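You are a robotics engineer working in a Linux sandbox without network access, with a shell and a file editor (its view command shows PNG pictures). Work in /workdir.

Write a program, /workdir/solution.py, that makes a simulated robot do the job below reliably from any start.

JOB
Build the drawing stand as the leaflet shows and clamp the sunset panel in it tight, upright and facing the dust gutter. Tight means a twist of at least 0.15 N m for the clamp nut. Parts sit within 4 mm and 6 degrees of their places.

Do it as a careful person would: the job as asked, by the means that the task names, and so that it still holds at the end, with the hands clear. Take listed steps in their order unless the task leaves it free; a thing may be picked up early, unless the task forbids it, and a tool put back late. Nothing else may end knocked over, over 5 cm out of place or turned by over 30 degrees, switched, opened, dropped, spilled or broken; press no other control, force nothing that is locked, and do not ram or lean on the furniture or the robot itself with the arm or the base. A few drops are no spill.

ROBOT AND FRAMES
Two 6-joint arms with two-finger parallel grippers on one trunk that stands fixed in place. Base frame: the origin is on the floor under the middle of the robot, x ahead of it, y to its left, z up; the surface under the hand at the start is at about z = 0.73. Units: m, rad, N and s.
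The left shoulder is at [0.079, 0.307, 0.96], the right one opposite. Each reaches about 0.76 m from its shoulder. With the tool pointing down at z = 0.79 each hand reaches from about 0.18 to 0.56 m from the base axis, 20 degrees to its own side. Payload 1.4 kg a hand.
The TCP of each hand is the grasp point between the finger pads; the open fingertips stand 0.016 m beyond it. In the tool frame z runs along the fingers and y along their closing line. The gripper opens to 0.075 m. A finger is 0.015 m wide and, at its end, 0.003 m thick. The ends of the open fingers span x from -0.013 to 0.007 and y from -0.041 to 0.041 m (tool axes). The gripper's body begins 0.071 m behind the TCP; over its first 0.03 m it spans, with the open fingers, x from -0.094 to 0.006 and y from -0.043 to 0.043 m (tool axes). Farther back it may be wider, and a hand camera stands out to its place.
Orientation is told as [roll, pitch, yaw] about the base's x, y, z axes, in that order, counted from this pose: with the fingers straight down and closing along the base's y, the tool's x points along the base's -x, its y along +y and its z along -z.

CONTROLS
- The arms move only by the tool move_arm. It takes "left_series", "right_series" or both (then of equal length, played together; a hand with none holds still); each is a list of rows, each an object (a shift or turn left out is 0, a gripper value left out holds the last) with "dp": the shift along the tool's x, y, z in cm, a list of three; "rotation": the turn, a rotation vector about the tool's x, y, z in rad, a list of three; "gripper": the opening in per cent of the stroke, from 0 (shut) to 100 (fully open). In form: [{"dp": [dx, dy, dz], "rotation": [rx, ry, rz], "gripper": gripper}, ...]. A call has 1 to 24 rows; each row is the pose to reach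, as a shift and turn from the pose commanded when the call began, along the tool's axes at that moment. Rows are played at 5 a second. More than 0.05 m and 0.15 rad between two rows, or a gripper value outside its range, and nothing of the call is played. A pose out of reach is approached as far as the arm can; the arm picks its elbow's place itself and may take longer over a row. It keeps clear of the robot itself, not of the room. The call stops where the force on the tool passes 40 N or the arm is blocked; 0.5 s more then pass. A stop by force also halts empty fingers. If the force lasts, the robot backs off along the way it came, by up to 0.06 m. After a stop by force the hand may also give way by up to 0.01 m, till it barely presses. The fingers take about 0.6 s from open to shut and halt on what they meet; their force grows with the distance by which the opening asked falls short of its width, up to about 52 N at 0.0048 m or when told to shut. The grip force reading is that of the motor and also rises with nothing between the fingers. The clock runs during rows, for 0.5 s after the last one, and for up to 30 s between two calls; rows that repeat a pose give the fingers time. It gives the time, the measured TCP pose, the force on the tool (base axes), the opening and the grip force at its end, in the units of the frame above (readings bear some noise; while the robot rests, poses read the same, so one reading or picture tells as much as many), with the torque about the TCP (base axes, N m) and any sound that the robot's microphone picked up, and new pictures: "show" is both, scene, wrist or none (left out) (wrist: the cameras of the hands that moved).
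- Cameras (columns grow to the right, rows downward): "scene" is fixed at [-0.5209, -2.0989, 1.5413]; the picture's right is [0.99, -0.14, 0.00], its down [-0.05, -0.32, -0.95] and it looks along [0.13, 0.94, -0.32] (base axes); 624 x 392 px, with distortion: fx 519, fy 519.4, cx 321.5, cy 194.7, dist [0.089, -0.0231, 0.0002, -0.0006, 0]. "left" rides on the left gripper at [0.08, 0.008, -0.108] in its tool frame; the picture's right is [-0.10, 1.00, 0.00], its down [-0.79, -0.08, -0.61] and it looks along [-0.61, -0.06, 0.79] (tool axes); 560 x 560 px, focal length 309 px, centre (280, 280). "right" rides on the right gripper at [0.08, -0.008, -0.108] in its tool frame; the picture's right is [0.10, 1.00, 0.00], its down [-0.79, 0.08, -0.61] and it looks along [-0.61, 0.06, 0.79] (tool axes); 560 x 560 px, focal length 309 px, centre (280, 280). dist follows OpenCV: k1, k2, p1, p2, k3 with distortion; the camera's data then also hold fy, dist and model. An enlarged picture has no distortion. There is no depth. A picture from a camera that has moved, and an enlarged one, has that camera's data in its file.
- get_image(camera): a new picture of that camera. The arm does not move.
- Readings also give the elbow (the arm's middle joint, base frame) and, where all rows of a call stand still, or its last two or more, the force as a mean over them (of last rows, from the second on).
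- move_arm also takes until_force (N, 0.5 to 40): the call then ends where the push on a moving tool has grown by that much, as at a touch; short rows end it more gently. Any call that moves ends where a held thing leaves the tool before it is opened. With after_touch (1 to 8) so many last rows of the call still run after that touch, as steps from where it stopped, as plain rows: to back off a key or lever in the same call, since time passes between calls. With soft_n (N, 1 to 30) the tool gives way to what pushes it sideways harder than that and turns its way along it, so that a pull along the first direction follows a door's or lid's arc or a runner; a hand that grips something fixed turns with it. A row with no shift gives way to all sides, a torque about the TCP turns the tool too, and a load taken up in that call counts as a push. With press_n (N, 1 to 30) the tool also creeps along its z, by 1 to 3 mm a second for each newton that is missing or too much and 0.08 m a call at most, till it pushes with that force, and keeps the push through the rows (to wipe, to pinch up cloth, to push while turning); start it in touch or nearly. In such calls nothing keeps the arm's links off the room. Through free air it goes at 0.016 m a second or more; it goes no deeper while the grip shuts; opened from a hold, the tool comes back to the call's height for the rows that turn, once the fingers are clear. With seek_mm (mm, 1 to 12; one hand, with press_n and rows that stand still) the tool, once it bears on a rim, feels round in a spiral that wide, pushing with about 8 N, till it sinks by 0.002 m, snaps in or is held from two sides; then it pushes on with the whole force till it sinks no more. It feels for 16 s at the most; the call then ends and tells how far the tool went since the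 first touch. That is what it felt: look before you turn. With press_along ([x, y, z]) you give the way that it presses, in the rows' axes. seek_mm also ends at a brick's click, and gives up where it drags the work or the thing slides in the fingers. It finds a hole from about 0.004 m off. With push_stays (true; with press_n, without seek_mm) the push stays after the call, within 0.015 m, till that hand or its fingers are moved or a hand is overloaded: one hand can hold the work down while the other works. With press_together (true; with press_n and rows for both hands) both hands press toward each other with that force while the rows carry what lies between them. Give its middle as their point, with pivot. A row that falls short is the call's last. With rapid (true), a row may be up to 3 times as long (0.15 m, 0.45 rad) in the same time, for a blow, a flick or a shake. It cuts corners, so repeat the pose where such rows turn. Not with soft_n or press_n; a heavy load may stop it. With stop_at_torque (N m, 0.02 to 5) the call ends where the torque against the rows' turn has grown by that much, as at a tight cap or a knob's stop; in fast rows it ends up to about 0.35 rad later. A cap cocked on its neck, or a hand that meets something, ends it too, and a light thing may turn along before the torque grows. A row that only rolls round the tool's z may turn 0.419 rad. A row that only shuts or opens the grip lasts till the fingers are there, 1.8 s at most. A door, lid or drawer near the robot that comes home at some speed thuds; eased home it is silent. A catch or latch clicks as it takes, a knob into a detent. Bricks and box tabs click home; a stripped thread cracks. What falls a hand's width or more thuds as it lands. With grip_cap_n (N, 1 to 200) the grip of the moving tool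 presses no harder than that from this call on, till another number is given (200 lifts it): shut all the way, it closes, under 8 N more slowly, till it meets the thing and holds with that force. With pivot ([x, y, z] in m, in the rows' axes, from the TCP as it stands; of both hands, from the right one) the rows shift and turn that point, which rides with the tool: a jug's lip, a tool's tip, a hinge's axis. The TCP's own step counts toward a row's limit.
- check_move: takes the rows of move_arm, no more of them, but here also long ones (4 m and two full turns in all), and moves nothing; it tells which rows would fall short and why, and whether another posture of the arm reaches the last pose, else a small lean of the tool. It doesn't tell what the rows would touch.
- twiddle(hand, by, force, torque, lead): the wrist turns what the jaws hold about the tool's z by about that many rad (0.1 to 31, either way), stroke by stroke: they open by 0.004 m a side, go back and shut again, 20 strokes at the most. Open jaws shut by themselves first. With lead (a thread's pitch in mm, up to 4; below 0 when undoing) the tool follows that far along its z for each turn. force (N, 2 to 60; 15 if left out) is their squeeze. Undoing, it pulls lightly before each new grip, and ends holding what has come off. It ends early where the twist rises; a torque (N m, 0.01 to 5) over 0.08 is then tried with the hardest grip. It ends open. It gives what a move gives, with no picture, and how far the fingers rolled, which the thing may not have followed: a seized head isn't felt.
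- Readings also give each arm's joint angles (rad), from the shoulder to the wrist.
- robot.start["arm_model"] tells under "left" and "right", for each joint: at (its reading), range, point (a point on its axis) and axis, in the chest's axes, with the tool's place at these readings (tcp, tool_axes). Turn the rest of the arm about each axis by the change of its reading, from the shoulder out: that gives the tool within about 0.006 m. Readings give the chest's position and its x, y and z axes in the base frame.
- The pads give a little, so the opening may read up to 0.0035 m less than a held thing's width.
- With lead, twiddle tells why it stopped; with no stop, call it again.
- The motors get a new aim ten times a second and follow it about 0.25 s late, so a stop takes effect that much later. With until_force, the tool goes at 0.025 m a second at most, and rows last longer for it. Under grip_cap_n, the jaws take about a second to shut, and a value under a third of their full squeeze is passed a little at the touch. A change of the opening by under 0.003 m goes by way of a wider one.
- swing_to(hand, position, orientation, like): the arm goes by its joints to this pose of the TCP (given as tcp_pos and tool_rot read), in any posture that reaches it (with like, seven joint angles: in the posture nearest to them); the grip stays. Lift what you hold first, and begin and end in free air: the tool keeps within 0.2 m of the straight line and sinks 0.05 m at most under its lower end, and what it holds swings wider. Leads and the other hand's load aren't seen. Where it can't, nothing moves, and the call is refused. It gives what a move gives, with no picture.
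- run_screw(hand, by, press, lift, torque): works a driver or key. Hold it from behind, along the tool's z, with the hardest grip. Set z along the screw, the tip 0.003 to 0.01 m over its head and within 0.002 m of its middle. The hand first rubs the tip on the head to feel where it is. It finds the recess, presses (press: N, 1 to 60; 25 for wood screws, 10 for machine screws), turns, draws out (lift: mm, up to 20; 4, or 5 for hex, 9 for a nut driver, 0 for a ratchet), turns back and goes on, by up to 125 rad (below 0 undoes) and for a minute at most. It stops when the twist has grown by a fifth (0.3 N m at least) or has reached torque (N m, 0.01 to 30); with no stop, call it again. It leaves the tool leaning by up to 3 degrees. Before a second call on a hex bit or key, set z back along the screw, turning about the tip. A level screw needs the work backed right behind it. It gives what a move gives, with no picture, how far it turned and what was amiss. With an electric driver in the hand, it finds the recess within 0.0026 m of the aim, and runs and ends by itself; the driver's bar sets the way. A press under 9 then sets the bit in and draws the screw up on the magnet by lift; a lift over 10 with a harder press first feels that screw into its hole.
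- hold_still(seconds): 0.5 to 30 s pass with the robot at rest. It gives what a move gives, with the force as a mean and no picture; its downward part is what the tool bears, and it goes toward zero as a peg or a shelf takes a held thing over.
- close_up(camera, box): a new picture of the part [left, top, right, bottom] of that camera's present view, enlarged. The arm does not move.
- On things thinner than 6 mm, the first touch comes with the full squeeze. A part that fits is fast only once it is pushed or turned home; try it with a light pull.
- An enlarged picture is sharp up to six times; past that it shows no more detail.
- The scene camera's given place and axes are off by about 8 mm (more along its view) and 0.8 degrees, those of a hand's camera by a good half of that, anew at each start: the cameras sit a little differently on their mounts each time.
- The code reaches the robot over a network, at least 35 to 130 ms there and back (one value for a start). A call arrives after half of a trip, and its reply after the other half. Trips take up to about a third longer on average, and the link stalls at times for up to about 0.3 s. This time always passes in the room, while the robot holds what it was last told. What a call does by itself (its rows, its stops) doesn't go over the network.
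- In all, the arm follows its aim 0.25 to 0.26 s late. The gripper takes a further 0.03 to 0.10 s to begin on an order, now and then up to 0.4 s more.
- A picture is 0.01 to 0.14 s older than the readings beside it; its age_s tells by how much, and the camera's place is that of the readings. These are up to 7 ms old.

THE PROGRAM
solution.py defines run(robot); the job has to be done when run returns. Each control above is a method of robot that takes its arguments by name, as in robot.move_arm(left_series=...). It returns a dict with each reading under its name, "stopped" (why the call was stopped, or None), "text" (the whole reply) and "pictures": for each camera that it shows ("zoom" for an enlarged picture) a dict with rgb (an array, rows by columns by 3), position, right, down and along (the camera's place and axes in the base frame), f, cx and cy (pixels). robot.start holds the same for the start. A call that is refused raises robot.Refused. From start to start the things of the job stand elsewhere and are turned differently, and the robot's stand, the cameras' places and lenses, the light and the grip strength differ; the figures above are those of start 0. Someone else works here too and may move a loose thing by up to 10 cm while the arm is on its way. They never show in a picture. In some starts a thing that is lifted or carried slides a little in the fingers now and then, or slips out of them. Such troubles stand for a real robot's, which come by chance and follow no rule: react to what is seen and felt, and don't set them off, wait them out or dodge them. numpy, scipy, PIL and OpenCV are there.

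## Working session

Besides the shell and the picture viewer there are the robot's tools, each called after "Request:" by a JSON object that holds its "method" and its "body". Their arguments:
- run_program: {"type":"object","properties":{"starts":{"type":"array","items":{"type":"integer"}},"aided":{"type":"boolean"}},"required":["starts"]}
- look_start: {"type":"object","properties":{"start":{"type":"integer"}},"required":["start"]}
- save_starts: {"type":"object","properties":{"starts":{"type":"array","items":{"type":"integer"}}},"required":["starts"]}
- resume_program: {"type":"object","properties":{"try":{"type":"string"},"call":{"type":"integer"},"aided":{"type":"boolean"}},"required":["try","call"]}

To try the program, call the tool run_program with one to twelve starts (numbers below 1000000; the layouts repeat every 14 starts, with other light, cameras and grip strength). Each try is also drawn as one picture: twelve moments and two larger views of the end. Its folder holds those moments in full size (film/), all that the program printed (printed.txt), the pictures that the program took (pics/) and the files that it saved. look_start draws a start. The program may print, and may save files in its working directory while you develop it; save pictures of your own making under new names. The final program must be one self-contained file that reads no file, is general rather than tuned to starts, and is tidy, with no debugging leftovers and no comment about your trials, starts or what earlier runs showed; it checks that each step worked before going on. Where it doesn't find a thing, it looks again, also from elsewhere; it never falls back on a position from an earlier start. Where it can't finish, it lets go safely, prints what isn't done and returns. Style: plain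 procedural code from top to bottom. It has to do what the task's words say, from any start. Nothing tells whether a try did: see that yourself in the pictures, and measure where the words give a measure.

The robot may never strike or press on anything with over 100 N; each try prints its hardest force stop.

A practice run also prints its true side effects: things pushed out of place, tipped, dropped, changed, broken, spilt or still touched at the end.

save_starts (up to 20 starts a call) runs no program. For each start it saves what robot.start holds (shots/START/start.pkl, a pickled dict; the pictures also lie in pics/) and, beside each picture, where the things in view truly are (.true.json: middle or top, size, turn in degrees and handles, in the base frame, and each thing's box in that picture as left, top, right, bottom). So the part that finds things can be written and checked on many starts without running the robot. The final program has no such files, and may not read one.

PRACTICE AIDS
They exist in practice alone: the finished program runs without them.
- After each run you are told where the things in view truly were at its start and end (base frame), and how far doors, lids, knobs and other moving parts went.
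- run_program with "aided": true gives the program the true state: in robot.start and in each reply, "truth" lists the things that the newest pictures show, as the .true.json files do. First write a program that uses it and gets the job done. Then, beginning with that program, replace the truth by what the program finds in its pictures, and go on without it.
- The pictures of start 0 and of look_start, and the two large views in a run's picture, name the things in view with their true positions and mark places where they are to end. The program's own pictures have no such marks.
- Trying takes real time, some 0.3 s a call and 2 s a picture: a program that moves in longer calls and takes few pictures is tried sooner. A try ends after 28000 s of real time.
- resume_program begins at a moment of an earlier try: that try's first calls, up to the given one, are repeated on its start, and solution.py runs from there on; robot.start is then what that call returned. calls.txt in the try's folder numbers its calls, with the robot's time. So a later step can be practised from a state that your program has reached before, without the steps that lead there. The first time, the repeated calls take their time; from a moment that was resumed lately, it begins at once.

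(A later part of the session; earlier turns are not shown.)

```bash
cd /workdir; cat src/p5_motion.py
```

```text
# ---------------------------------------------------------------- keeping clear

PLATFORM = np.array([[[-0.2, 0.185], [-0.42, 0.42], [0.83, 0.89]]])
TABLE = np.array([[[-1, 2], [-2, 2], [0, TABLE_Z]]])
# In the drawing board's frame: the leaflet that stands on it, and the other kit with its leaflet beside it.
NEIGHBOURS = np.array([[-340, 100, 278 + 24 * k, 480, 0, 80 + 66 * k] for k in range(4)]
                      + [[-1200, -425, 20, 400, 0, 55], [-1200, -590, 0, 400, 0, 170], [-1200, -430, 260, 480, 0, 280]]
                      ).reshape(-1, 3, 2) * MM
# Balls (x, y, z, radius) that cover the links, by link.
ARM_BALLS = {1: np.array([[0, 0, z, 45] for z in (70, 140, 210, 264)]) * MM,
             2: np.array([[x, 0, min(x, 60), 40] for x in (50, 100, 150, 200, 245)]) * MM,
             3: np.array([[37, 0, 30, 36], [74, 0, 0, 36], [74, 0, 60, 40]]) * MM,
             6: np.array([[-44, 0, z, 33] for z in (-100, -130, -160, -185)]
                         + [[x, y, -76, 17] for x in (-79, -56, -32, -9) for y in (-30, -10, 10, 30)]
                         + [[x, 0, -119, 15] for x in (0, 30, 60)] + [[87, y, -119, 19] for y in (-8, 8)]) * MM}
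FINGER_BALLS = np.array([[x, thick / 2, min(z, 14.5), thick / 2] for z, back, thick in zip(FINGER_Z, FINGER_BACK, FINGER_THICK)
                         for x in np.linspace(back + thick / 2, 7 - thick / 2, 3)]) * MM
ARMS_GAP = 0.015


def finger_balls(width):
    finger = FINGER_BALLS + [0, width / 2, 0, 0]
    return np.r_[finger, finger * [1, -1, 1, 1]]


def thing_balls(thing, radius=0.0):
    """Points all through a thing, as balls."""
    axes = [np.linspace(low, high, int((high - low) / 0.03) + 2) for low, high in thing.shape.bounds]
    return np.array(list(itertools.product(*axes, [radius])))


def moved_balls(T, balls):
    middles = apply(T, balls[:, :3])
    return np.concatenate([middles, np.broadcast_to(balls[:, 3:], middles.shape[:-1] + (1,))], -1)


def arm_balls(hand, angles, width, load=None, slide=0.0):
    frames = chain(hand.root, angles)
    parts = [moved_balls(frames[link], balls) for link, balls in ARM_BALLS.items()]
    parts.append(moved_balls(frames[6], finger_balls(width)))
    if load:
        parts.append(moved_balls(frames[6] @ load.pose, thing_balls(load, slide)))
    return np.concatenate(parts, -2)


def box_distance(points, boxes):
    """How far each point is from the nearest box; below zero inside it."""
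    columns = np.ascontiguousarray(points.reshape(-1, points.shape[-1]).T)
    beyond = abs(columns - boxes.mean(2, keepdims=True)) - np.diff(boxes) / 2
    return (np.sqrt((beyond.clip(0) ** 2).sum(1)) + beyond.max(1).clip(max=0)).min(0).reshape(points.shape[:-1])


def gap_to(balls, solids):
    """The least distance of each set of balls from solids (poses with boxes); beyond 5 cm it is only a bound."""
    least = np.ones(balls.shape[:-2])
    for T, boxes in solids:
        points = np.tensordot(balls[..., :3] - T[:3, 3], T[:3, :3], 1)
        gap = box_distance(points, np.c_[boxes[:, :, 0].min(0), boxes[:, :, 1].max(0)][None]) - balls[..., 3]
        near = gap < 0.05
        if len(boxes) > 1 and near.any():
            gap[near] = box_distance(points[near], boxes) - balls[..., 3][near]
        least = np.minimum(least, gap.min(-1))
    return least


def gap_between(balls, others):
    a, b = balls[..., :3], np.swapaxes(others[..., :3], -1, -2)
    squares = (a * a).sum(-1, keepdims=True) + (b * b).sum(-2, keepdims=True) - 2 * a @ b
    return ((np.sqrt(abs(squares)) - others[..., None, :, 3]).min(-1) - balls[..., 3]).min(-1)


def held_by(w, hand):
    return next((thing for thing in known(w) if thing.carrier is hand), None)


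def solids(w, without=()):
    """All that stands still, but for the things with these names."""
    found = [(np.eye(4), PLATFORM), (np.eye(4), TABLE)]
    found += [(place_of(t), t.shape.boxes) for t in known(w) if not is_hand(t.carrier) and t.name not in without]
    if w.things["board"].pose is not None:
        found.append((place_of(w.things["board"]), NEIGHBOURS))
    return found


def clearance(w, hand, joints, slide=0.0):
    """How far the arm keeps from everything at each row of joint readings, even if what it holds slides by so much."""
    other = other_hand(w, hand)
    balls = arm_balls(hand, true_angles(hand, joints), hand.width, held_by(w, hand), slide)
    others = arm_balls(other, true_angles(other, other.joints), other.width, held_by(w, other))
    return np.minimum(gap_to(balls, solids(w)), gap_between(balls, others) - ARMS_GAP)


JOINT_LEVER = np.array([0.45, 0.45, 0.4, 0.25, 0.2, 0.13])


def apart(postures, others):
    """About how far the arm moves from each of some postures to each of the others."""
    return norm((postures[..., None, :] - others) * JOINT_LEVER, axis=-1)


def in_view(a, b, is_free):
    """Whether the joints can turn evenly from one posture to another."""
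    way = np.linspace(a, b, int(norm((a - b) * JOINT_LEVER) / 0.012) + 4)
    return is_free(way[2::5]).all() and is_free(way).all()


def shortest_route(nodes, tolls, is_free):
    """The cheapest free route from the first of these postures to the second, or None."""
    cost, passed = apart(nodes, nodes) + 0.05 + tolls[:, None] + tolls, set()
    for _ in range(120):
        before = dijkstra(cost, indices=1, return_predecessors=True)[1]
        if before[0] < 0:
            break
        route = [0]
        while route[-1] != 1:
            route.append(before[route[-1]])
        for i, j in zip(route, route[1:]):
            if (i, j) not in passed and not in_view(nodes[i], nodes[j], is_free):
                cost[[i, j]] *= 1.02
                cost[:, [i, j]] *= 1.02
                cost[i, j] = cost[j, i] = 0
                break
            passed.add((i, j))
        else:
            return nodes[route]
    return None


def grown_route(w, hand, nodes, is_free):
    """The same through narrow places: a tree of free steps grows from each end until the two see each other."""
    trees = [[nodes[:1]], [nodes[1:2]]]
    for tree, other in itertools.islice(itertools.cycle((trees, trees[::-1])), 60):
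        tips, targets = (np.array([branch[-1] for branch in branches]) for branches in (tree, other))
        steps = w.random.normal([0, 0, 0.03, 0, 0, 0], np.repeat([0.05, 0.15], 3), (16, 6)) * (w.random.random((16, 6)) < 0.5)
        nearby, room = joints_for(hand, displaced(true_chain(hand, w.random.choice(tips, 16))[6], steps))
        aims = np.r_[nearby[room > 0], w.random.choice(nodes, 5), w.random.choice(targets, 2)]
        nearest, distance = apart(aims, tips).argmin(1), apart(aims, tips).min(1, keepdims=True)
        ways = tips[nearest] + np.linspace(0, (aims - tips[nearest]) * 0.12 / distance.clip(0.12), 11)
        for k, count in enumerate(is_free(ways[1:]).cumprod(0).sum(0)):
            if count > 2:
                tree.append(np.r_[tree[nearest[k]], [ways[count, k]]])
                rest = other[apart(ways[count, k], targets).argmin()][::-1]
                if in_view(ways[count, k], rest[0], is_free):
                    return np.r_[tree[-1], rest][::1 if tree is trees[0] else -1]
    return None


def straightened(route, is_free):
    """A route without the postures that it can do without."""
    kept = [0]
    while kept[-1] < len(route) - 1:
        later = range(len(route) - 1, kept[-1] + 1, -1)
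        kept.append(next((k for k in later if in_view(route[kept[-1]], route[k], is_free)), kept[-1] + 1))
    return route[kept]


def free_route(w, hand, goal, gap):
    """Postures, from the present one to the goal, between which the joints can turn evenly without a touch; or None.

    The arm keeps the given gap near both ends, or what little it has there, and a wide one on the way.
    """
    ends, slide = np.array([hand.joints, goal]), max(gap - 0.007, 0)
    end_gaps = clearance(w, hand, ends, slide) - 0.002

    def is_free(postures):
        from_ends = apart(postures, ends)
        needed = np.minimum(end_gaps + 0.05 * from_ends, gap + 0.1 * (from_ends - 0.15).clip(0))
        return clearance(w, hand, postures, slide) > needed.min(-1).clip(max=0.015)

    tools = true_chain(hand, ends)[6]
    raised = [shift(z=up) @ T @ shift(z=on) for T in tools for up in (0, 0.04, 0.09, 0.15, 0.21) for on in (0.025, 0, -0.06, -0.12)]
    direct = true_chain(hand, np.linspace(*ends, 200))[6]
    aside = displaced(direct, w.random.normal([0, 0, 0.08, 0, 0, 0], np.repeat([0.08, 0.2], 3), (200, 6)))
    spare, room = joints_for(hand, np.r_[raised, aside])
    spare = spare[room > 0.02]
    nodes = np.r_[ends, spare[is_free(spare)]]
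    too_high = (true_chain(hand, nodes)[6][:, 2, 3] - tools[:, 2, 3].max()).clip(0) * bool(held_by(w, hand))
    route = shortest_route(nodes, 1.5 * too_high, is_free)
    if route is None:
        route = grown_route(w, hand, nodes, is_free)
    return None if route is None else straightened(route, is_free)


# ---------------------------------------------------------------- moving

STROKE = 0.075
STIFFNESS = np.array([300, 300, 250, 14, 14, 11])
SHAKE = np.outer([1, -0.85, 0.7, -0.55, 0.4, -0.2, 0], [3, 5, -6, 14, -14, 12]) * 1e-3


def take_reading(w, reading):
    w.reading = reading
    for hand in w.hands:
        note_joints(w, hand, solve_chain(hand.shoulder, read_pose(reading, hand.name))[0])
        hand.width = reading[hand.name + "_grip_width"]


def note_fall(w, thing):
    """A thing has fallen from where it was. It has to be found anew, and may lie on any side."""
    assume(w, thing, None, shift(z=(TABLE_Z + BOARD_Z) / 2 - corners(thing)[:, 2].min()) @ place_of(thing), ROUGHLY)
    thing.trust, thing.fell, thing.sits = -FULL_TRUST, True, False


def check_holds(w):
    """Shut a grip that has gone slack again, and see whether the fingers still hold their thing."""
    for hand in w.hands:
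        thing = held_by(w, hand)
        if thing and w.reading[hand.name + "_gripper_force"] < 20:
            take_reading(w, w.robot.move_arm(**{hand.name + "_series": [{"gripper": 0}] * 4}))
        if thing and hand.width < 0.0015:
            note_fall(w, thing)
            raise Failed(f"the {thing.name} slipped out of the fingers")


def aimed_joints(hand):
    return solve_chain(hand.shoulder, hand.aim)[0]


def aimed_pose(hand):
    """Where the tool would truly be if nothing held it back."""
    return true_chain(hand, aimed_joints(hand))[6]


def play(w, moves, opening=None, **options):
    """Play rows of joint readings, given as (hand, rows) pairs of equal length. Tells why it stopped, or None."""
    for first in range(0, len(moves[0][1]), 24):
        series, aims = {}, {}
        for hand, rows in moves:
            aims[hand.name] = chain(hand.shoulder, np.array(rows[first:first + 24]))[6]
            grip = {} if opening is None else {"gripper": float(np.clip(100 * opening / STROKE, 0, 100))}
            series[hand.name + "_series"] = [{"dp": (100 * x[:3]).tolist(), "rotation": x[3:].tolist(), **grip}
                                             for x in untwist(inv(hand.aim) @ aims[hand.name])]
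        take_reading(w, w.robot.move_arm(**series, **options))
        for hand, _ in moves:
            hand.aim = read_pose(w.reading, hand.name) if w.reading["stopped"] else aims[hand.name][-1]
        if w.reading["stopped"]:
            break
    check_holds(w)
    return w.reading["stopped"]


def evenly(hand, postures, pace):
    """Rows through these postures, starting at the present aim, with the tool moving `pace` metres a row at most."""
    rows = [aimed_joints(hand)]
    for goal in postures:
        fine = chain(hand.shoulder, np.linspace(rows[-1], goal, 9))[6]
        steps = untwist(inv(fine[:-1]) @ fine[1:])
        longest = 8 * max(norm(steps[:, :3], axis=1).max(), norm(steps[:, 3:], axis=1).max() / 3)
        rows += list(np.linspace(rows[-1], goal, int(longest / pace) + 2)[1:])
    return rows[1:]


def go_through(w, hand, postures, pace, exactly=False, opening=None):
    """Move through free air. To end exactly, a dying shake frees the joints from their friction."""
    rows = evenly(hand, postures, pace)
    stopped = play(w, [(hand, rows + list(rows[-1] + SHAKE if exactly else []))], opening)
    off = untwist(inv(hand.aim) @ read_pose(w.reading, hand.name))
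    if exactly or norm(off[:3]) > 0.004 or norm(off[3:]) > 0.025:
        hand.aim = hand.aim @ twist(off * (0.6 if norm(off[:3]) < 0.002 else 1))
    if stopped or norm(off[:3]) > 0.02 or norm(off[3:]) > 0.1:
        raise Failed(f"the {hand.name} arm did not get there ({stopped or 'it fell short'})")


def travel(w, hand, joints, opening=None):
    """Go to a posture by a way that touches nothing."""
    if norm((joints - hand.joints) * JOINT_LEVER) > 0.003:
        for gap in (0.015, 0.01, 0.005, 0.003):
            route = free_route(w, hand, joints, gap)
            if route is not None:
                break
        else:
            raise Failed(f"the {hand.name} arm has no free way")
        go_through(w, hand, np.repeat(route[1:], 2, 0)[:-1], (gap + 0.005) * (1.5 if held_by(w, hand) else 2.15))
    if opening is not None and abs(opening - hand.width) > 0.002:
        set_grip(w, hand, opening)


def postures_for(hand, poses):
    joints, room = joints_for(hand, np.array(poses))
    if room.min() < -0.02:
        raise Failed(f"a pose is out of the {hand.name} arm's reach")
    return joints


def straight(A, B):
    step = untwist(inv(A) @ B)
    return between(A, B, int(max(norm(step[:3]) / 0.02, norm(step[3:]) / 0.1)) + 1)


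def glide(w, hand, T, pace=0.02, exactly=False, opening=None):
    """Take the tool straight to the pose T."""
    go_through(w, hand, postures_for(hand, straight(tool_pose(hand), T)), pace, exactly, opening)


def settle(w, hand, T, points, tolerance):
    """Correct the tool by its readings until these points (tool frame) are where they would be with it at T."""
    for _ in range(10):
        miss = (apply(tool_pose(hand), points) - apply(T, points)) * [1, 1, 0.6]
        if norm(miss, axis=1).max() < tolerance:
            break
        glide(w, hand, T, 0.008, True)
        tolerance *= 1.08


def press_through(w, hand, rows, **options):
    """Play rows whether or not something holds the tool back. A tremor keeps the joints free."""
    tremor = 0.6 * SHAKE[0] * (-1) ** np.arange(len(rows))[:, None]
    tremor[-1] = 0
    return play(w, [(hand, rows + tremor)], **options)


def bearing(hand, poses, point, push):
    """Rows that hold the tool at these poses while a point of it (tool frame) pushes down on something this hard."""
    rows = postures_for(hand, poses)
    frames = true_chain(hand, rows)
    at = frames[6][:, :3, :3] @ point + frames[6][:, :3, 3]
    torques = [push * np.cross(at - F[:, :3, 3], F[:, :3, axis])[:, 2] for F, axis in zip(frames, JOINT_AXES)]
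    return rows + np.transpose(torques) / STIFFNESS


def relax(w, hand):
    """Stop pressing: aim the tool at where it is."""
    play(w, [(hand, list(hand.joints + 0.6 * SHAKE))])


def set_grip(w, hand, opening, **options):
    play(w, [(hand, [aimed_joints(hand)])], opening, **options)


def park(w, hand):
    travel(w, hand, np.array([0.35 * hand.side, -0.35, 0.2, 1.25, 0, 0]), None if held_by(w, hand) else STROKE)
```

```bash
cd /workdir; cat src/p8_build.py src/p6_look.py
```

```text
# ---------------------------------------------------------------- the stand

def building_site(w):
    """On the table before the drawing board, the gutter's recess towards the robot: there the hands reach every step."""
    board = place_of(w.things["board"])
    edge = board[:3, 3] + board[:3, 0] * (-0.1 - board[1, 3]) / board[1, 0]
    return shift(min(edge[0] - 0.072, 0.325), -0.1, TABLE_Z) @ turn(Z, heading(board))


def peg_grip(base_pose, peg, yaw, tilt):
    """Tool poses that pinch one of the base's pegs (-1 or 1) with the fingertips."""
    spot = base_pose @ shift(0.08 * peg, 0.005, 0.0375)
    return spot @ turn(Z, yaw) @ turn(Y, -tilt) @ DOWN @ shift(-0.001 - 0.003 * tilt, 0, -0.0105)


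def on_site(w):
    base, board = w.things["base"], w.things["board"]
    off = untwist(inv(building_site(w)) @ base.pose)
    return norm(off[:2]) < 0.02 and abs(off[5]) < 0.12 and outline_gap(base, base.pose[None], board.pose, board.shape.bounds) > 0


def carry_way(w, A, B):
    """The base's poses as it is lifted at A, carried no higher than the other parts demand, and lowered at B."""
    balls, around = thing_balls(w.things["base"]), solids(w, ["base"])
    balls[:, 2] = np.minimum(balls[:, 2], 0.03)
    for height in (0.757, 0.78, 0.8):
        over = [shift(*T[:2, 3], height) @ turn(Z, heading(T)) for T in (A, B)]
        if gap_to(moved_balls(between(*over, 30), balls), around).min() > 0.012:
            return np.array([A, over[0], *between(*over, 5), B])
    return None


def plan_carry(w, start, goal):
    """How to carry the base: the way, the cost, and for each hand its peg, its yaws along the way and its tilt."""
    best, way = SimpleNamespace(cost=np.inf), carry_way(w, start, goal)
    yaw, roll, tilt = (v.ravel() for v in np.meshgrid(np.arange(18) * PI / 9, (-1.2, -0.6, 0, 0.6, 1.2), (0, 0.25, 0.5, 0.7)))
    yaws = yaw + np.array([0, 0, 0.2, 0.4, 0.6, 0.8, 1, 1])[:, None] * roll
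    for left_peg in (-1, 1):
        if way is None or (way[:, 1, 0] * left_peg).min() < -0.45:
            continue
        options = []
        for hand in w.hands:
            tools = peg_grip(way[:, None], left_peg * hand.side, yaws, tilt)
            costs = reach_cost(hand, *tools, shift(z=0.03) @ tools[0], shift(z=0.04) @ tools[-1]) + 0.3 * abs(roll) + 1.5 * tilt
            costs = touch_cost(w, hand, costs, np.full(len(costs), 0.02), ["base"], *tools[[0, 1, 3, 5, 7]])
            cheapest = np.argsort(costs)[:25]
            balls = arm_balls(hand, reach(hand, tools[:, cheapest])[0], 0)[..., :-len(finger_balls(0)), :]
            options.append((cheapest, costs[cheapest], balls))
        (lefts, left_costs, left_balls), (rights, right_costs, right_balls) = options
        gap = np.min([gap_between(a[:, None], b) for a, b in zip(left_balls, right_balls)], 0)
        total = left_costs[:, None] + right_costs + np.where(gap > ARMS_GAP, 60 * np.maximum(0.04 - gap, 0), np.inf)
        i, j = np.unravel_index(total.argmin(), total.shape)
        cost = total[i, j] + 15 * (way[1, 2, 3] - TABLE_Z)
        if cost < best.cost:
            holds = [(left_peg * hand.side, yaws[:, k], tilt[k]) for hand, k in zip(w.hands, (lefts[i], rights[j]))]
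            best = SimpleNamespace(cost=cost, way=way, holds=holds)
    return best


def plan_base_move(w):
    """The carry to the building site or, where the hands have to take a new hold, to a stop on the way there."""
    base, site = w.things["base"], building_site(w)
    best = plan_carry(w, base.pose, site)
    if best.cost < 3.5:
        return best
    x, y, yaw = (v.ravel() for v in np.meshgrid(np.arange(0.32, 0.45, 0.03), np.arange(-0.08, 0.1, 0.04), np.arange(24) * PI / 12))
    stops = rested(w, base, shift(x, y, TABLE_Z) @ turn(Z, yaw))
    turns = abs(wrap(yaw - [[heading(base.pose)], [heading(site)]]))
    order = np.argsort(10 * np.hypot(x - 0.33, y) + (turns ** 2).sum(0) + w.random.random(len(x)))
    for count, stop in enumerate(stops[order][free_room(w, base, stops[order]) > 0.012][:120]):
        if count > 12 and best.cost < 4 + 0.05 * count:
            break
        first = plan_carry(w, base.pose, stop)
        if first.cost + 1 < best.cost:
            first.cost += 0.5 + plan_carry(w, stop, site).cost
            best = min(best, first, key=lambda carry: carry.cost)
    if not np.isfinite(best.cost):
        raise Failed("the hands cannot bring the base to the building site")
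    return best


def move_both(w, poses, pace, opening=None):
    """Take both tools together, in straight pieces, through their lists of poses."""
    poses = [[aimed_pose(hand), *way] for hand, way in zip(w.hands, poses)]
    rows = [[], []]
    for k in range(1, len(poses[0])):
        steps = np.array([untwist(inv(way[k - 1]) @ way[k]) for way in poses])
        count = int(max(norm(steps[:, :3], axis=1).max(), norm(steps[:, 3:], axis=1).max() / 5) / pace) + 1
        for own, hand, way in zip(rows, w.hands, poses):
            own += list(postures_for(hand, between(way[k - 1], way[k], count)))
    return play(w, list(zip(w.hands, rows)), opening)


def unwind(w, tools):
    """Fingers that have rolled round the pegs hold the base askew: roll them back till the pegs are where these tool poses have them."""
    pegs = frame((tools @ shift(0.001, 0, 0.0105))[:, :3, 3])
    for _ in range(3):
        lags = [heading(tool_pose(hand) @ inv(T)) for hand, T in zip(w.hands, tools)]
        if max(map(abs, lags)) < 0.02:
            break
        tools = pegs @ turn(Z, 1.3 * np.array(lags)) @ inv(pegs) @ tools
        move_both(w, tools[:, None], 0.006)
    return tools


def carry_base(w, carry):
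    """Pinch a peg of the base with each hand and carry it. If a peg slips out, put it down there and then."""
    base, goal = w.things["base"], carry.way[-1]

    def grips(way):
        return np.array([peg_grip(way, peg, yaws, tilt) for peg, yaws, tilt in carry.holds])

    for hand in w.hands:
        park(w, hand)
    for hand, tools in zip(w.hands, grips(base.pose)):
        travel(w, hand, postures_for(hand, shift(z=0.03) @ tools[0]), 0.03)
    add_doubt(w, base, NUDGED)
    if not all([look(w, hand, base) for hand in w.hands]):
        raise Failed("the base is not where it was")
    ways = grips(np.array([base.pose, *carry.way[1:-1], shift(z=0.003 + 0.04 * norm(goal[:2, 2])) @ goal]))
    stopped = move_both(w, ways[:, :1], 0.006) or move_both(w, ways[:, :1], 0.006, 0)
    for stage, pace in ((slice(1, 2), 0.008), (slice(2, -1), 0.015)):
        stopped = stopped or min(hand.width for hand in w.hands) < 0.001 or move_both(w, ways[:, stage], pace)
    tools = np.array([tool_pose(hand) for hand in w.hands])
    if stopped:
        tools[:, 2, 3] = np.minimum(tools[:, 2, 3], ways[:, 0, 2, 3] + 0.006)
    else:
        tools = frame((ways[:, -1] - ways[:, -2])[:, :3, 3]) @ unwind(w, ways[:, -2])
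    move_both(w, tools[:, None], 0.003)
    move_both(w, [[tool_pose(hand)] for hand in w.hands], 0.006)
    move_both(w, [[aimed_pose(hand)] for hand in w.hands], 0.006, 0.03)
    move_both(w, shift(z=0.04) @ tools[:, None], 0.015)
    if stopped:
        goal = carry.way[norm(ways[0][:, :2, 3] - tools[0, :2, 3], axis=1).argmin()]
        assume(w, base, None, shift(*goal[:2, 3], BOARD_Z) @ turn(Z, heading(goal)), [0.02, 0.02, 0.005, 0.05, 0.05, 0.2])
        raise Failed("the hands lost their hold on the base")
    assume(w, base, None, goal, [0.004, 0.004, 0.003, 0.04, 0.04, 0.04])
    if not any([look(w, hand, base) for hand in w.hands]):
        raise Failed("the base did not arrive")
    if on_site(w):
        flat = shift(*base.pose[:2, 3], TABLE_Z) @ turn(Z, heading(base.pose))
        assume(w, base, None, flat, [0.002, 0.002, 0.0005, 0.002, 0.002, 0.01])


def place_base(w):
    """One move towards having the base on the building site: a part out of its way, or the base itself."""
    base, site = w.things["base"], building_site(w)
    for thing in known(w):
        if thing.kind in GRIPS and outline_gap(base, site[None], place_of(thing), thing.shape.bounds) < 0.012:
            move = plan_aside(w, thing)
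            if take(w, thing, move):
                put_down(w, thing, move.goal)
            return
    carry_base(w, plan_base_move(w))


# ---------------------------------------------------------------- looking

def take_view(w, hand, zoom_on=None):
    """A new picture, enlarged round the given points of the room if they fill only a small part of it."""
    picture = None
    if zoom_on is not None:
        lens = w.robot.start["pictures"][hand.name]
        size, seen = len(lens["rgb"]), apply(inv(camera_pose(hand)), zoom_on)
        uv = lens["f"] * seen[:, :2] / np.maximum(seen[:, 2:], 0.01) + [lens["cx"], lens["cy"]]
        side = int(max(np.ptp(uv, axis=0).max() + 50, 160))
        if side < 0.8 * size:
            left, top = np.clip((uv.min(0) + uv.max(0) - side) / 2, 0, size - side).astype(int).tolist()
            picture = w.robot.close_up(camera=hand.name, box=[left, top, left + side, top + side])["pictures"]["zoom"]
    picture = picture or w.robot.get_image(camera=hand.name)["pictures"][hand.name]
    note_joints(w, hand, solve_chain(hand.shoulder, picture_pose(picture) @ inv(hand.given_mount))[0])
    return new_view(w, hand, picture)


def loosen(w, thing, scale=1.0):
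    """Allow for the thing having slid in the fingers, or having been pushed where it stands."""
    if is_hand(thing.carrier):
        add_doubt(w, thing, scale * np.array([0.006, 0.0015, 0.006, 0.03, 0.15, 0.03]), tool_pose(thing.carrier))
    else:
        add_doubt(w, thing, scale * np.array([0.01, 0.01, 0.002, 0.02, 0.02, 0.08]))


def witness(thing, fit, par=0.42):
    """How much one fit speaks for the thing being there, or against it."""
    return (fit.merit - par) * min(2 * fit.count / len(thing.shape.edges), 1)


def search_wider(w, view, thing, fit, stand_seen):
    """Look for a thing that fits badly farther from where it should be. Gives the better of the two fits.

    A part of the stand has moved with all of it, unless the stand was clearly seen in its place.
    """
    cov, base = w.cov.copy(), w.things["base"]
    if thing is base and stand_seen:
        return fit
    if thing.sits and stand_seen:
        loosen(w, thing, 0.4)
    else:
        loosen(w, base if thing.sits else thing)
    wider = fit_thing(w, view, thing)
    if wider and wider.share > (0.7 if thing.sits else 0.55) and wider.merit > fit.merit + 0.03:
        return wider
    w.cov = cov
    return fit


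def follow_things(w, view, wanted=()):
    """Fit all known things in a view, the surest first. Gives the fits, with `good` set on those learnt from."""
    def sureness(thing):
        points = visible_edges(view, thing.shape, as_seen(w, view.hand, thing)[0], [])[0]
        return len(points) / (1e-6 + w.cov.diagonal()[thing.at:thing.at + 6] @ [1, 1, 1, 0.01, 0.01, 0.01]) ** 0.25

    fits, stand_seen = {}, False
    for thing in sorted(known(w), key=sureness, reverse=True):
        fit = fit_thing(w, view, thing)
        if fit and fit.count >= 25:
            if thing.name in wanted and (fit.share < 0.65 or fit.support < 0.4 or fit.surprise > 25):
                fit = search_wider(w, view, thing, fit, stand_seen)
            fits[thing.name] = fit
            thing.trust = np.clip(thing.trust + witness(thing, fit, 0.22 if thing.kind == "gutter" else 0.36), -FULL_TRUST, FULL_TRUST)
            fit.good = fit.share > 0.55 and fit.support > 0.25 and fit.surprise < (35 if thing.name in wanted else 18)
            if fit.good:
                learn(w, fit)
                stand_seen |= (thing.sits or thing.kind == "base") and fit.share > 0.75 and fit.count > 60
    return fits


def look(w, hand, thing, *also, zoom_on=None):
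    """Take a picture and learn from it, above all about these things. Tells whether it showed the first."""
    fits = follow_things(w, take_view(w, hand, zoom_on), [wanted.name for wanted in (thing, *also)])
    return thing.name in fits and fits[thing.name].good


def corners(thing, T=None):
    return apply(place_of(thing) if T is None else T, np.array(list(itertools.product(*thing.shape.bounds))))


def middle(thing):
    return corners(thing).mean(0)


def doubt_left(w, hand, joints, spot, things):
    """How unsure the things' places near a spot would still be after a picture from this posture."""
    lens, present = w.robot.start["pictures"][hand.name], hand.joints
    view = SimpleNamespace(f=lens["f"], centre=np.array([lens["cx"], lens["cy"]]), size=len(lens["rgb"]))
    hand.joints, variance = joints, 0
    for thing in things:
        T, information = inv(camera_pose(hand)) @ place_of(thing), np.diag(np.repeat([0.003, 0.01], 3) ** -2.0)
        points, along = visible_edges(view, thing.shape, T, sight_blockers(w, hand, thing))
        if len(points) >= 35:
            J = edge_jacobian(view, T, points, edge_normals(view, T, points, along)[1])
            J = np.sqrt(edge_weights(J, along))[:, None] * J @ adjoint(inv(place_of(thing)) @ frame(spot))
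            information += J.T @ J
        variance += inv(information).diagonal()[:3].sum()
    hand.joints = present
    return math.sqrt(variance)


def go_to_see(w, hand, spot, things):
    """Bring a camera to a new place from which it sees the things near a spot well. Tells whether there was one."""
    side, rise, roll, nearness, dip = w.random.uniform([-PI, 0.1, -1.3, 2.2, 0.1], [PI, 1.45, 1.3, 6, 0.5], (6000, 5)).T
    cameras = frame(spot) @ turn(Z, side) @ turn(X, PI / 2 + rise) @ turn(Z, roll) @ shift(z=-1 / nearness)
    tools = cameras @ turn(X, -dip) @ inv(hand.mount)
    elsewhere = norm((cameras - camera_pose(hand))[:, :3, 3], axis=1) > 0.08
    joints = joints_for(hand, tools[elsewhere & (reach(hand, tools)[2] > 0.08)])[0]
    joints = joints[clearance(w, hand, joints) > 0.03][:70]
    for posture in sorted(joints, key=lambda posture: doubt_left(w, hand, posture, spot, things))[:3]:
        try:
            travel(w, hand, posture)
            return True
        except Failed:
            continue
    return False


def look_from_afar(w, hand, thing):
    """Go and look at a thing with a free hand, and withdraw again. Tells whether it was there."""
    seen = go_to_see(w, hand, middle(thing), [thing]) and look(w, hand, thing)
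    park(w, hand)
    return seen
```

```bash
cd /workdir; cat src/p2_models.py src/p3_filter.py; sed -n 40,190p src/p1_frames.py | grep -A1 "^def \|^[A-Z_, ]* = "
```

```text
# ---------------------------------------------------------------- shapes of the things (mm)
# An edge sample is a point, its edge's direction, for the outline of a round thing the signed radius, and a weight:
# the edges on which a thing stands blur into its shadow and count for little.

def line(a, b, count):
    a, b = np.array(a, float), np.array(b, float)
    t = np.arange(1, count + 1)[:, None] / (count + 1)
    return np.c_[a + t * (b - a), np.tile((b - a) / norm(b - a), (count, 1)), 0 * t, 0 * t + (0.15 if a[2] == b[2] == 0 else 1)]


def rectangle(x0, x1, y0, y1, z, nx, ny):
    return np.vstack([line((x0, y, z), (x1, y, z), nx) for y in (y0, y1)]
                     + [line((x, y0, z), (x, y1, z), ny) for x in (x0, x1)])


def cuboid(box, nx, ny, nz):
    return np.vstack([rectangle(*box[:4], z, nx, ny) for z in box[4:]]
                     + [line((x, y, box[4]), (x, y, box[5]), nz) for x in box[:2] for y in box[2:4]])


def circle(x, y, z, radius, count):
    a = np.arange(count) * 2 * PI / count
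    return np.c_[x + radius * np.cos(a), y + radius * np.sin(a), z + 0 * a, -np.sin(a), np.cos(a), 0 * a, 0 * a, 1 + 0 * a]


def rod(x, y, z0, z1, radius, count):
    return np.vstack([line((x, y, z0), (x, y, z1), count) + [0, 0, 0, 0, 0, 0, r, 0] for r in (-radius, radius)])


def carve(box, pockets):
    """Boxes that fill a box but for its pockets (x0, x1, y0, y1, floor)."""
    xs = sorted({*box[0:2], *(v for p in pockets for v in p[0:2])})
    ys = sorted({*box[2:4], *(v for p in pockets for v in p[2:4])})
    boxes = []
    for y0, y1 in zip(ys, ys[1:]):
        for x0, x1 in zip(xs, xs[1:]):
            top = min([box[5]] + [p[4] for p in pockets if p[0] <= x0 < p[1] and p[2] <= y0 < p[3]])
            if boxes and boxes[-1][1:] == [x0, y0, y1, box[4], top]:
                boxes[-1][1] = x1
            elif top > box[4]:
                boxes.append([x0, x1, y0, y1, box[4], top])
    return boxes


def shape(edges, boxes):
    boxes = np.array(boxes, float).reshape(-1, 3, 2) * MM
    return SimpleNamespace(edges=np.vstack(edges) * [MM, MM, MM, 1, 1, 1, MM, 1], boxes=boxes,
                           bounds=np.c_[boxes[:, :, 0].min(0), boxes[:, :, 1].max(0)])


def base_shape():
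    body, recess = [-120, 120, -65, 65, 0, 30], [-101.2, 101.2, -53.2, -16.8, 25.5]
    mortises = [[x - 9.5, x + 9.5, 34.5, 45.5, 8] for x in (-70, 70)]
    edges = [cuboid(body, 30, 18, 5), rectangle(*recess[:4], 30, 24, 6), rectangle(*recess, 12, 3)]
    edges += [rectangle(*m[:4], 30, 7, 5) for m in mortises] + [rod(x, 5, 30, 40, 3, 4) for x in (-80, 80)]
    return shape(edges, carve(body, mortises + [recess]) + [[x - 2, x + 2, 3, 7, 30, 44] for x in (-80, 80)])


def post_shape():
    body = [-12.85, 12.85, -8.9, 8.9, -75, 75]
    edges = [cuboid(body, 7, 5, 24)]
    for s in (-1, 1):
        edges += [line((x, y, 75 * s), (x, y, 93.5 * s), 5) for x in (-9, 9) for y in (-5, 5)]
        edges.append(rectangle(-7.5, 7.5, -3.5, 3.5, 95 * s, 5, 2))
    return shape(edges, [body, [-9, 9, -5, 5, -93.5, 93.5], [-7.5, 7.5, -3.5, 3.5, -95, 95]])


def ledge_shape():
    body, groove = [-100, 100, -18, 18, 0, 24], [-92.2, 92.2, 6.45, 13.55, 8.5]
    edges = [cuboid(body, 28, 8, 5), rectangle(*groove[:4], 24, 26, 2)]
    return shape(edges + [circle(x, -7, z, 3.6, 12) for x in (-80, 80) for z in (0, 24)], carve(body, [groove]))


def gutter_shape():
    body = [-99.5, 99.5, -16.5, 16.5, 0, 19.5]
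    return shape([cuboid(body, 36, 8, 4), rectangle(-97.7, 97.7, -14.3, 14.3, 2, 14, 8)], carve(body, [[-98.5, 98.5, -15.5, 15.5, 2]]))


def rail_shape():
    body, mortises = [-95, 95, -11, 11, 0, 22], [[x - 9.5, x + 9.5, -5.5, 5.5, 0] for x in (-70, 70)]
    edges = [cuboid(body, 30, 6, 6), rod(0, 0, 22, 45, 3, 8)] + [rectangle(*m[:4], z, 6, 4) for m in mortises for z in (0, 22)]
    return shape(edges, carve(body, mortises) + [[-2, 2, -2, 2, 22, 47]])


def panel_shape():
    body, picture_sides = [-90, 90, -3, 3, 0, 163], [line((x, -3, 1), (x, -3, 162), 30) for x in (-88.3, 88.3)]
    return shape([cuboid(body, 30, 0, 30)] + picture_sides, [body])


def clamp_shape():
    plate = [-25, 25, -26.5, 26.5, 12, 22]
    edges = [rectangle(*plate[:4], 22, 14, 14), rectangle(*plate[:4], 0, 14, 0), circle(0, 7.6, 22, 3.7, 14)]
    edges += [line((x, y, 0), (x, y, 22), 6) for x in plate[:2] for y in plate[2:4]]
    edges += [line((x, -10, 12), (x, 18, 12), 8) for x in plate[:2]]
    return shape(edges, [plate, [-25, 25, -26.5, -23.5, 0, 12], [-25, 25, 21.5, 26.5, 0, 12]])


def nut_shape():
    edges = [circle(0, 0, 14, 13.2, 24), circle(0, 0, 14, 4.2, 12), circle(0, 0, 4, 13.5, 24), circle(0, 0, 0, 9.2, 16),
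             rod(0, 0, 4, 14, 13.7, 4)]
    corners = 12.8 * np.exp(1j * np.radians([15, 30, 45, 60, 75]))
    return shape(edges, [[-c.real, c.real, -c.imag, c.imag, 4, 14] for c in corners] + [[-8, 8, -4, 4, 0, 4], [-4, 4, -8, 8, 0, 4]])


def block_shape():
    body = [-70, 70, -35, 35, 0, 28]
    return shape([cuboid(body, 24, 12, 6)], carve(body, [[-70, 70, -3.5, 3.5, 8]]))


def board_shape():
    """Only the near half of the drawing board is used; its frame lies in the middle of its front edge."""
    edges = [line((-370, 0, z), (370, 0, z), 80) for z in (0, 9)] + [line((x, 0, 9), (x, 260, 9), 30) for x in (-370, 370)]
    return shape(edges, [[-370, 370, 0, 490, 0, 9]])


FINGER_Z = np.array([16, 11, 5, -3, -11, -22, -35, -47, -60])
FINGER_BACK = np.interp(-FINGER_Z, [-16, -5, 37, 52], [-5, -15.5, -54, -94])
FINGER_THICK = np.interp(-FINGER_Z, [-16, -7, 0, 11, 47], [3, 4.4, 5.5, 7.5, 22])


def finger_edges(width):
    """The outline of both fingers as their camera sees it, in the tool's frame."""
    half, edges = width / 2 / MM, []
    for s in (-1, 1):
        edges += [line((5.3, s * (half + 4.4), 6.8), (5.5, s * (half + 7.45), -11.2), 8),
                  line((5.5, s * (half + 7.45), -11.2), (5.9, s * (half + 22.2), -47.2), 16),
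                  line((6.7, s * (half + 0.5), 13.55), (6.7, s * (half + 2.5), 13.55), 4),
                  line((-15.45, s * half, 4.8), (-53.85, s * (half + 2.6), -37.2), 20)]
    return np.vstack(edges) * [MM, MM, MM, 1, 1, 1, MM, 1]


def gripper_boxes(width):
    half, boxes = width / 2 / MM, [[-94, 6, -60, 60, -88, -60]]
    for k, s in itertools.product(range(1, len(FINGER_Z)), (-1, 1)):
        boxes.append([FINGER_BACK[k], 7, *sorted((s * half, s * (half + FINGER_THICK[k]))), FINGER_Z[k], FINGER_Z[k - 1]])
    return np.array(boxes).reshape(-1, 3, 2) * MM


SHAPES = {"base": base_shape(), "post 1": post_shape(), "post 2": post_shape(), "ledge": ledge_shape(),
          "gutter": gutter_shape(), "rail": rail_shape(), "panel": panel_shape(), "clamp": clamp_shape(),
          "nut": nut_shape(), "block": block_shape(), "board": board_shape()}
# The turns that leave a thing as it was, and how the things rest that do not lie on their underside.
SYMMETRIES = {kind: turn(Z, np.arange(count) * 2 * PI / count) for kind, count in
              dict(base=1, ledge=1, gutter=2, rail=2, panel=1, clamp=1, nut=24, block=2, board=1).items()}
SYMMETRIES["post"] = np.array([np.eye(4), turn(X, PI), turn(Y, PI), turn(Z, PI)])
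RESTING = {"post": shift(z=0.009) @ turn(X, PI / 2), "panel": shift(z=0.008)}


# ---------------------------------------------------------------- what is known, and how surely
# A hand has 24 states: the place of its root, its joints' zeros, their play, and its camera's mount.
# A thing has 6: its pose, in the frame of what carries it (a hand, another thing, or None for the room).
# The trust in a thing's pose falls below zero when pictures that should show it there do not.

ROOT_DOUBT = [0.002, 0.002, 0.002, 0.005, 0.007, 0.002]
ZERO_DOUBT = [0.012, 0.012, 0.012, 0.055, 0.035, 0.04]
PLAY_DOUBT = np.array([0.0026, 0.0016, 0.0016, 0.003, 0.003, 0.003])
PLAY_RENEWAL = np.array([1.5, 0.2, 0.1, 0.05, 0.05, 0.05])
MOUNT_DOUBT = [0.005, 0.005, 0.005, 0.006, 0.006, 0.006]
FULL_TRUST = 0.5
ROOT_OFFSET = shift(z=0.005) @ turn(Y, -0.006)


def read_pose(reading, name):
    return frame(reading[name + "_tcp_pos"], Rotation.from_euler("xyz", reading[name + "_tool_rot"]).as_matrix()) @ DOWN


def picture_pose(picture):
    axes = np.c_[picture["right"], picture["down"], picture["along"]]
    return frame(picture["position"], Rotation.from_matrix(axes).as_matrix())


def new_world(robot):
    start, hands, things = robot.start, [], {}
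    for name, side in (("left", 1), ("right", -1)):
        shoulder, tool = shift(0.06, 0.3 * side, 0.96), read_pose(start, name)
        mount = inv(tool) @ picture_pose(start["pictures"][name])
        hands.append(SimpleNamespace(
            name=name, side=side, at=24 * len(hands), shoulder=shoulder, root=shoulder @ ROOT_OFFSET,
            zero=np.zeros(6), play=np.zeros(6), given_mount=mount, mount=mount, aim=tool, sees_fingers=False,
            joints=solve_chain(shoulder, tool)[0], width=start[name + "_grip_width"]))
    for name, form in SHAPES.items():
        things[name] = SimpleNamespace(name=name, kind=name.split()[0], shape=form, at=48 + 6 * len(things),
                                       pose=None, carrier=None, trust=0.0, moves=[], fell=False, sits=False)
    doubt = np.r_[np.tile(np.r_[ROOT_DOUBT, ZERO_DOUBT, PLAY_DOUBT, MOUNT_DOUBT], 2), np.ones(6 * len(things))]
    return SimpleNamespace(robot=robot, reading=start, hands=hands, things=things, cov=np.diag(doubt ** 2),
                           random=np.random.default_rng(0), nut_twist=0.0)


def known(w):
    return [thing for thing in w.things.values() if is_known(thing)]


def is_known(item):
    return item is None or is_hand(item) or (item.pose is not None and is_known(item.carrier))


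def other_hand(w, hand):
    return w.hands[hand is w.hands[0]]


def is_hand(carrier):
    return hasattr(carrier, "joints")


def place_of(item):
    """The pose in the room of a thing, of a hand's tool, or of the room itself (None)."""
    if item is None:
        return np.eye(4)
    return tool_pose(item) if is_hand(item) else place_of(item.carrier) @ item.pose


def sensitivity(w, item):
    """How the states move a thing or a tool, as twists in the room's frame."""
    if item is None:
        return np.zeros((6, len(w.cov)))
    if is_hand(item):
        J = sensitivity(w, None)
        axes = np.array([adjoint(F)[:, 3 + axis] for F, axis in zip(true_chain(item), JOINT_AXES)]).T
        J[:, item.at:item.at + 18] = np.c_[adjoint(item.root), axes @ zero_effects(chain(np.eye(4), item.joints)), axes]
    else:
        J = sensitivity(w, item.carrier)
        J[:, item.at:item.at + 6] = adjoint(place_of(item))
    return J


def as_seen(w, hand, item):
    """The pose of a thing or tool in a hand's camera, and how the states move it there, in its own axes."""
    T, camera = place_of(item), camera_pose(hand)
    J = sensitivity(w, item) - sensitivity(w, hand)
    J[:, hand.at + 18:hand.at + 24] -= adjoint(camera)
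    return inv(camera) @ T, adjoint(inv(T)) @ J


def learn(w, fit):
    """Kalman step: a fit with its information has changed the estimate of G times the states, which had this spread."""
    gain = w.cov @ fit.G.T
    step = gain @ np.linalg.solve(fit.spread, fit.change)
    w.cov = w.cov - gain @ np.linalg.solve(np.eye(6) + fit.information @ fit.spread, fit.information) @ gain.T
    w.cov = (w.cov + w.cov.T) / 2
    for hand in w.hands:
        root, zero, play, mount = step[hand.at:hand.at + 24].reshape(4, 6)
        hand.root, hand.mount = hand.root @ twist(root), hand.mount @ twist(mount)
        hand.zero, hand.play = hand.zero + zero, hand.play + play
    for thing in known(w):
        thing.pose = thing.pose @ twist(step[thing.at:thing.at + 6])


def add_doubt(w, thing, doubt, about=None):
    """The thing may have moved by about this much, in the frame `about` (else the room's axes at its middle)."""
    T = place_of(thing)
    if about is None:
        about = frame(apply(T, thing.shape.bounds.mean(1)[None])[0])
    A = adjoint(inv(T) @ about) * doubt
    w.cov[thing.at:thing.at + 6, thing.at:thing.at + 6] += A @ A.T


def assume(w, thing, carrier, T, doubt, about=None):
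    """Start afresh with a thing: it is at T in the room and moves with the carrier."""
    thing.carrier, thing.pose, thing.trust = carrier, inv(place_of(carrier)) @ T, FULL_TRUST
    w.cov[thing.at:thing.at + 6] = w.cov[:, thing.at:thing.at + 6] = 0
    add_doubt(w, thing, doubt, about)


def note_joints(w, hand, joints):
    """Take in an arm's joint readings; a joint that has moved settles anew within its play."""
    moved = abs(joints - hand.joints).sum()
    keep = np.exp(-moved / 1.5 - PLAY_RENEWAL * min(moved / 0.02, 1))
    play = slice(hand.at + 12, hand.at + 18)
    w.cov[play] *= keep[:, None]
    w.cov[:, play] *= keep
    w.cov[play, play] += np.diag((1 - keep ** 2) * PLAY_DOUBT ** 2)
    hand.joints, hand.play = joints, hand.play * keep


def recall(w, postures):
    """Set the arms, in thought only, to these joint readings."""
    for hand, joints in zip(w.hands, postures):
        note_joints(w, hand, joints)


def snapshot(w):
    return w.cov.copy(), [(item, dict(vars(item))) for item in (*w.hands, *w.things.values())]


def roll_back(w, state):
    w.cov = state[0].copy()
    for item, values in state[1]:
        vars(item).update(values)


def turn(axis, angle):
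    T = np.tile(np.eye(4), np.shape(angle) + (1, 1))
    i, j = (axis + 1) % 3, (axis + 2) % 3
--
def twist(x):
    x = np.array(x, float)
--
def untwist(T):
    return np.concatenate([T[..., :3, 3], Rotation.from_matrix(T[..., :3, :3]).as_rotvec()], -1)
--
def adjoint(T):
    """The matrix that takes a twist from the frame T to the frame in which T is given."""
    R = T[:3, :3]
    return np.block([[R, np.cross(T[:3, 3], R.T).T], [np.zeros((3, 3)), R]])
--
def apply(T, points):
    return points @ np.swapaxes(T[..., :3, :3], -1, -2) + T[..., None, :3, 3]
--
def heading(T):
    return math.atan2(T[1, 0], T[0, 0])
--
def wrap(angle):
    return (angle + PI) % (2 * PI) - PI
--
def displaced(T, x):
    """A pose shifted, and turned about its own origin, by a twist in the room's axes."""
--
def between(A, B, count):
    """Poses on the straight way from A (left out) to B."""
--
DOWN = turn(Y, PI)
JOINT_AXES = (Z, Y, Y, Y, Z, X)
LINKS = (shift(), shift(0.02), shift(z=0.264), shift(0.245, 0, 0.06), shift(0.074), shift())
FLANGE = shift(0.1663, 0, -0.044) @ turn(Y, PI / 2)
JOINT_LOW = np.array([-2.0, -1.536, -1.536, -1.536, -1.536, -2.059])
JOINT_HIGH = np.array([2.0, 2.059, 1.483, 1.536, 1.536, 2.059])
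LINK_MASSES = ((1, 1.4, (0, 0, 0.13)), (2, 1.0, (0.12, 0, 0.05)), (3, 0.47, (0.06, 0, 0)),
               (4, 0.4, (0.02, 0, 0)), (5, 0.6, (0.08, 0, -0.02)))
JOINT_GIVE = np.array([0, 0.8, 0.4, 5.5, 7, 0]) * 1e-3
JOINT_SLACK = np.array([0, 0.6, 0.6, 1.6, 1.7, 0]) * 1e-3

--
def chain(root, angles):
    """Frames of the six links and, last, of the tool."""
--
def solve_chain(root, T):
    """Joint angles for tool poses, and how much farther the wrist could go from the shoulder, or towards its upright axis."""
    T = inv(root) @ T @ inv(FLANGE)
    x, y, z = T[..., 0, 3], T[..., 1, 3], T[..., 2, 3]
--
    M = turn(Z, -swing) @ T
    pitch = np.arctan2(-M[..., 2, 0], M[..., 0, 0])
--
def joint_effects(frames):
    """How each joint (column) shifts and turns the tool."""
--
TRIM = -joint_effects(chain(np.eye(4), solve_chain(np.eye(4), shift(0.34, 0, 0.01) @ DOWN)[0]))[:3]

--
def zero_effects(frames):
    """How far the joints truly turn for an error of each joint's zero (column), with the trim."""
    J = joint_effects(frames)
    transposed = np.swapaxes(J, -1, -2)
--
def sag(frames):
    """How far the arm's weight bends each joint beyond its reading."""
--
def true_angles(hand, joints):
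    frames = chain(np.eye(4), joints)
--
def true_chain(hand, joints=None):
    """Where the links truly are at these joint readings."""
--
def tool_pose(hand):
    return true_chain(hand)[6]
--
def camera_pose(hand):
    return tool_pose(hand) @ hand.mount
--
def reach(hand, T):
    """For tool poses: the true joint angles, roughly the readings that go with them, and the room left to the nearest limit."""
--
def joints_for(hand, T):
    """Joint readings at which the tool truly is at T, and the room left to the nearest limit."""
```

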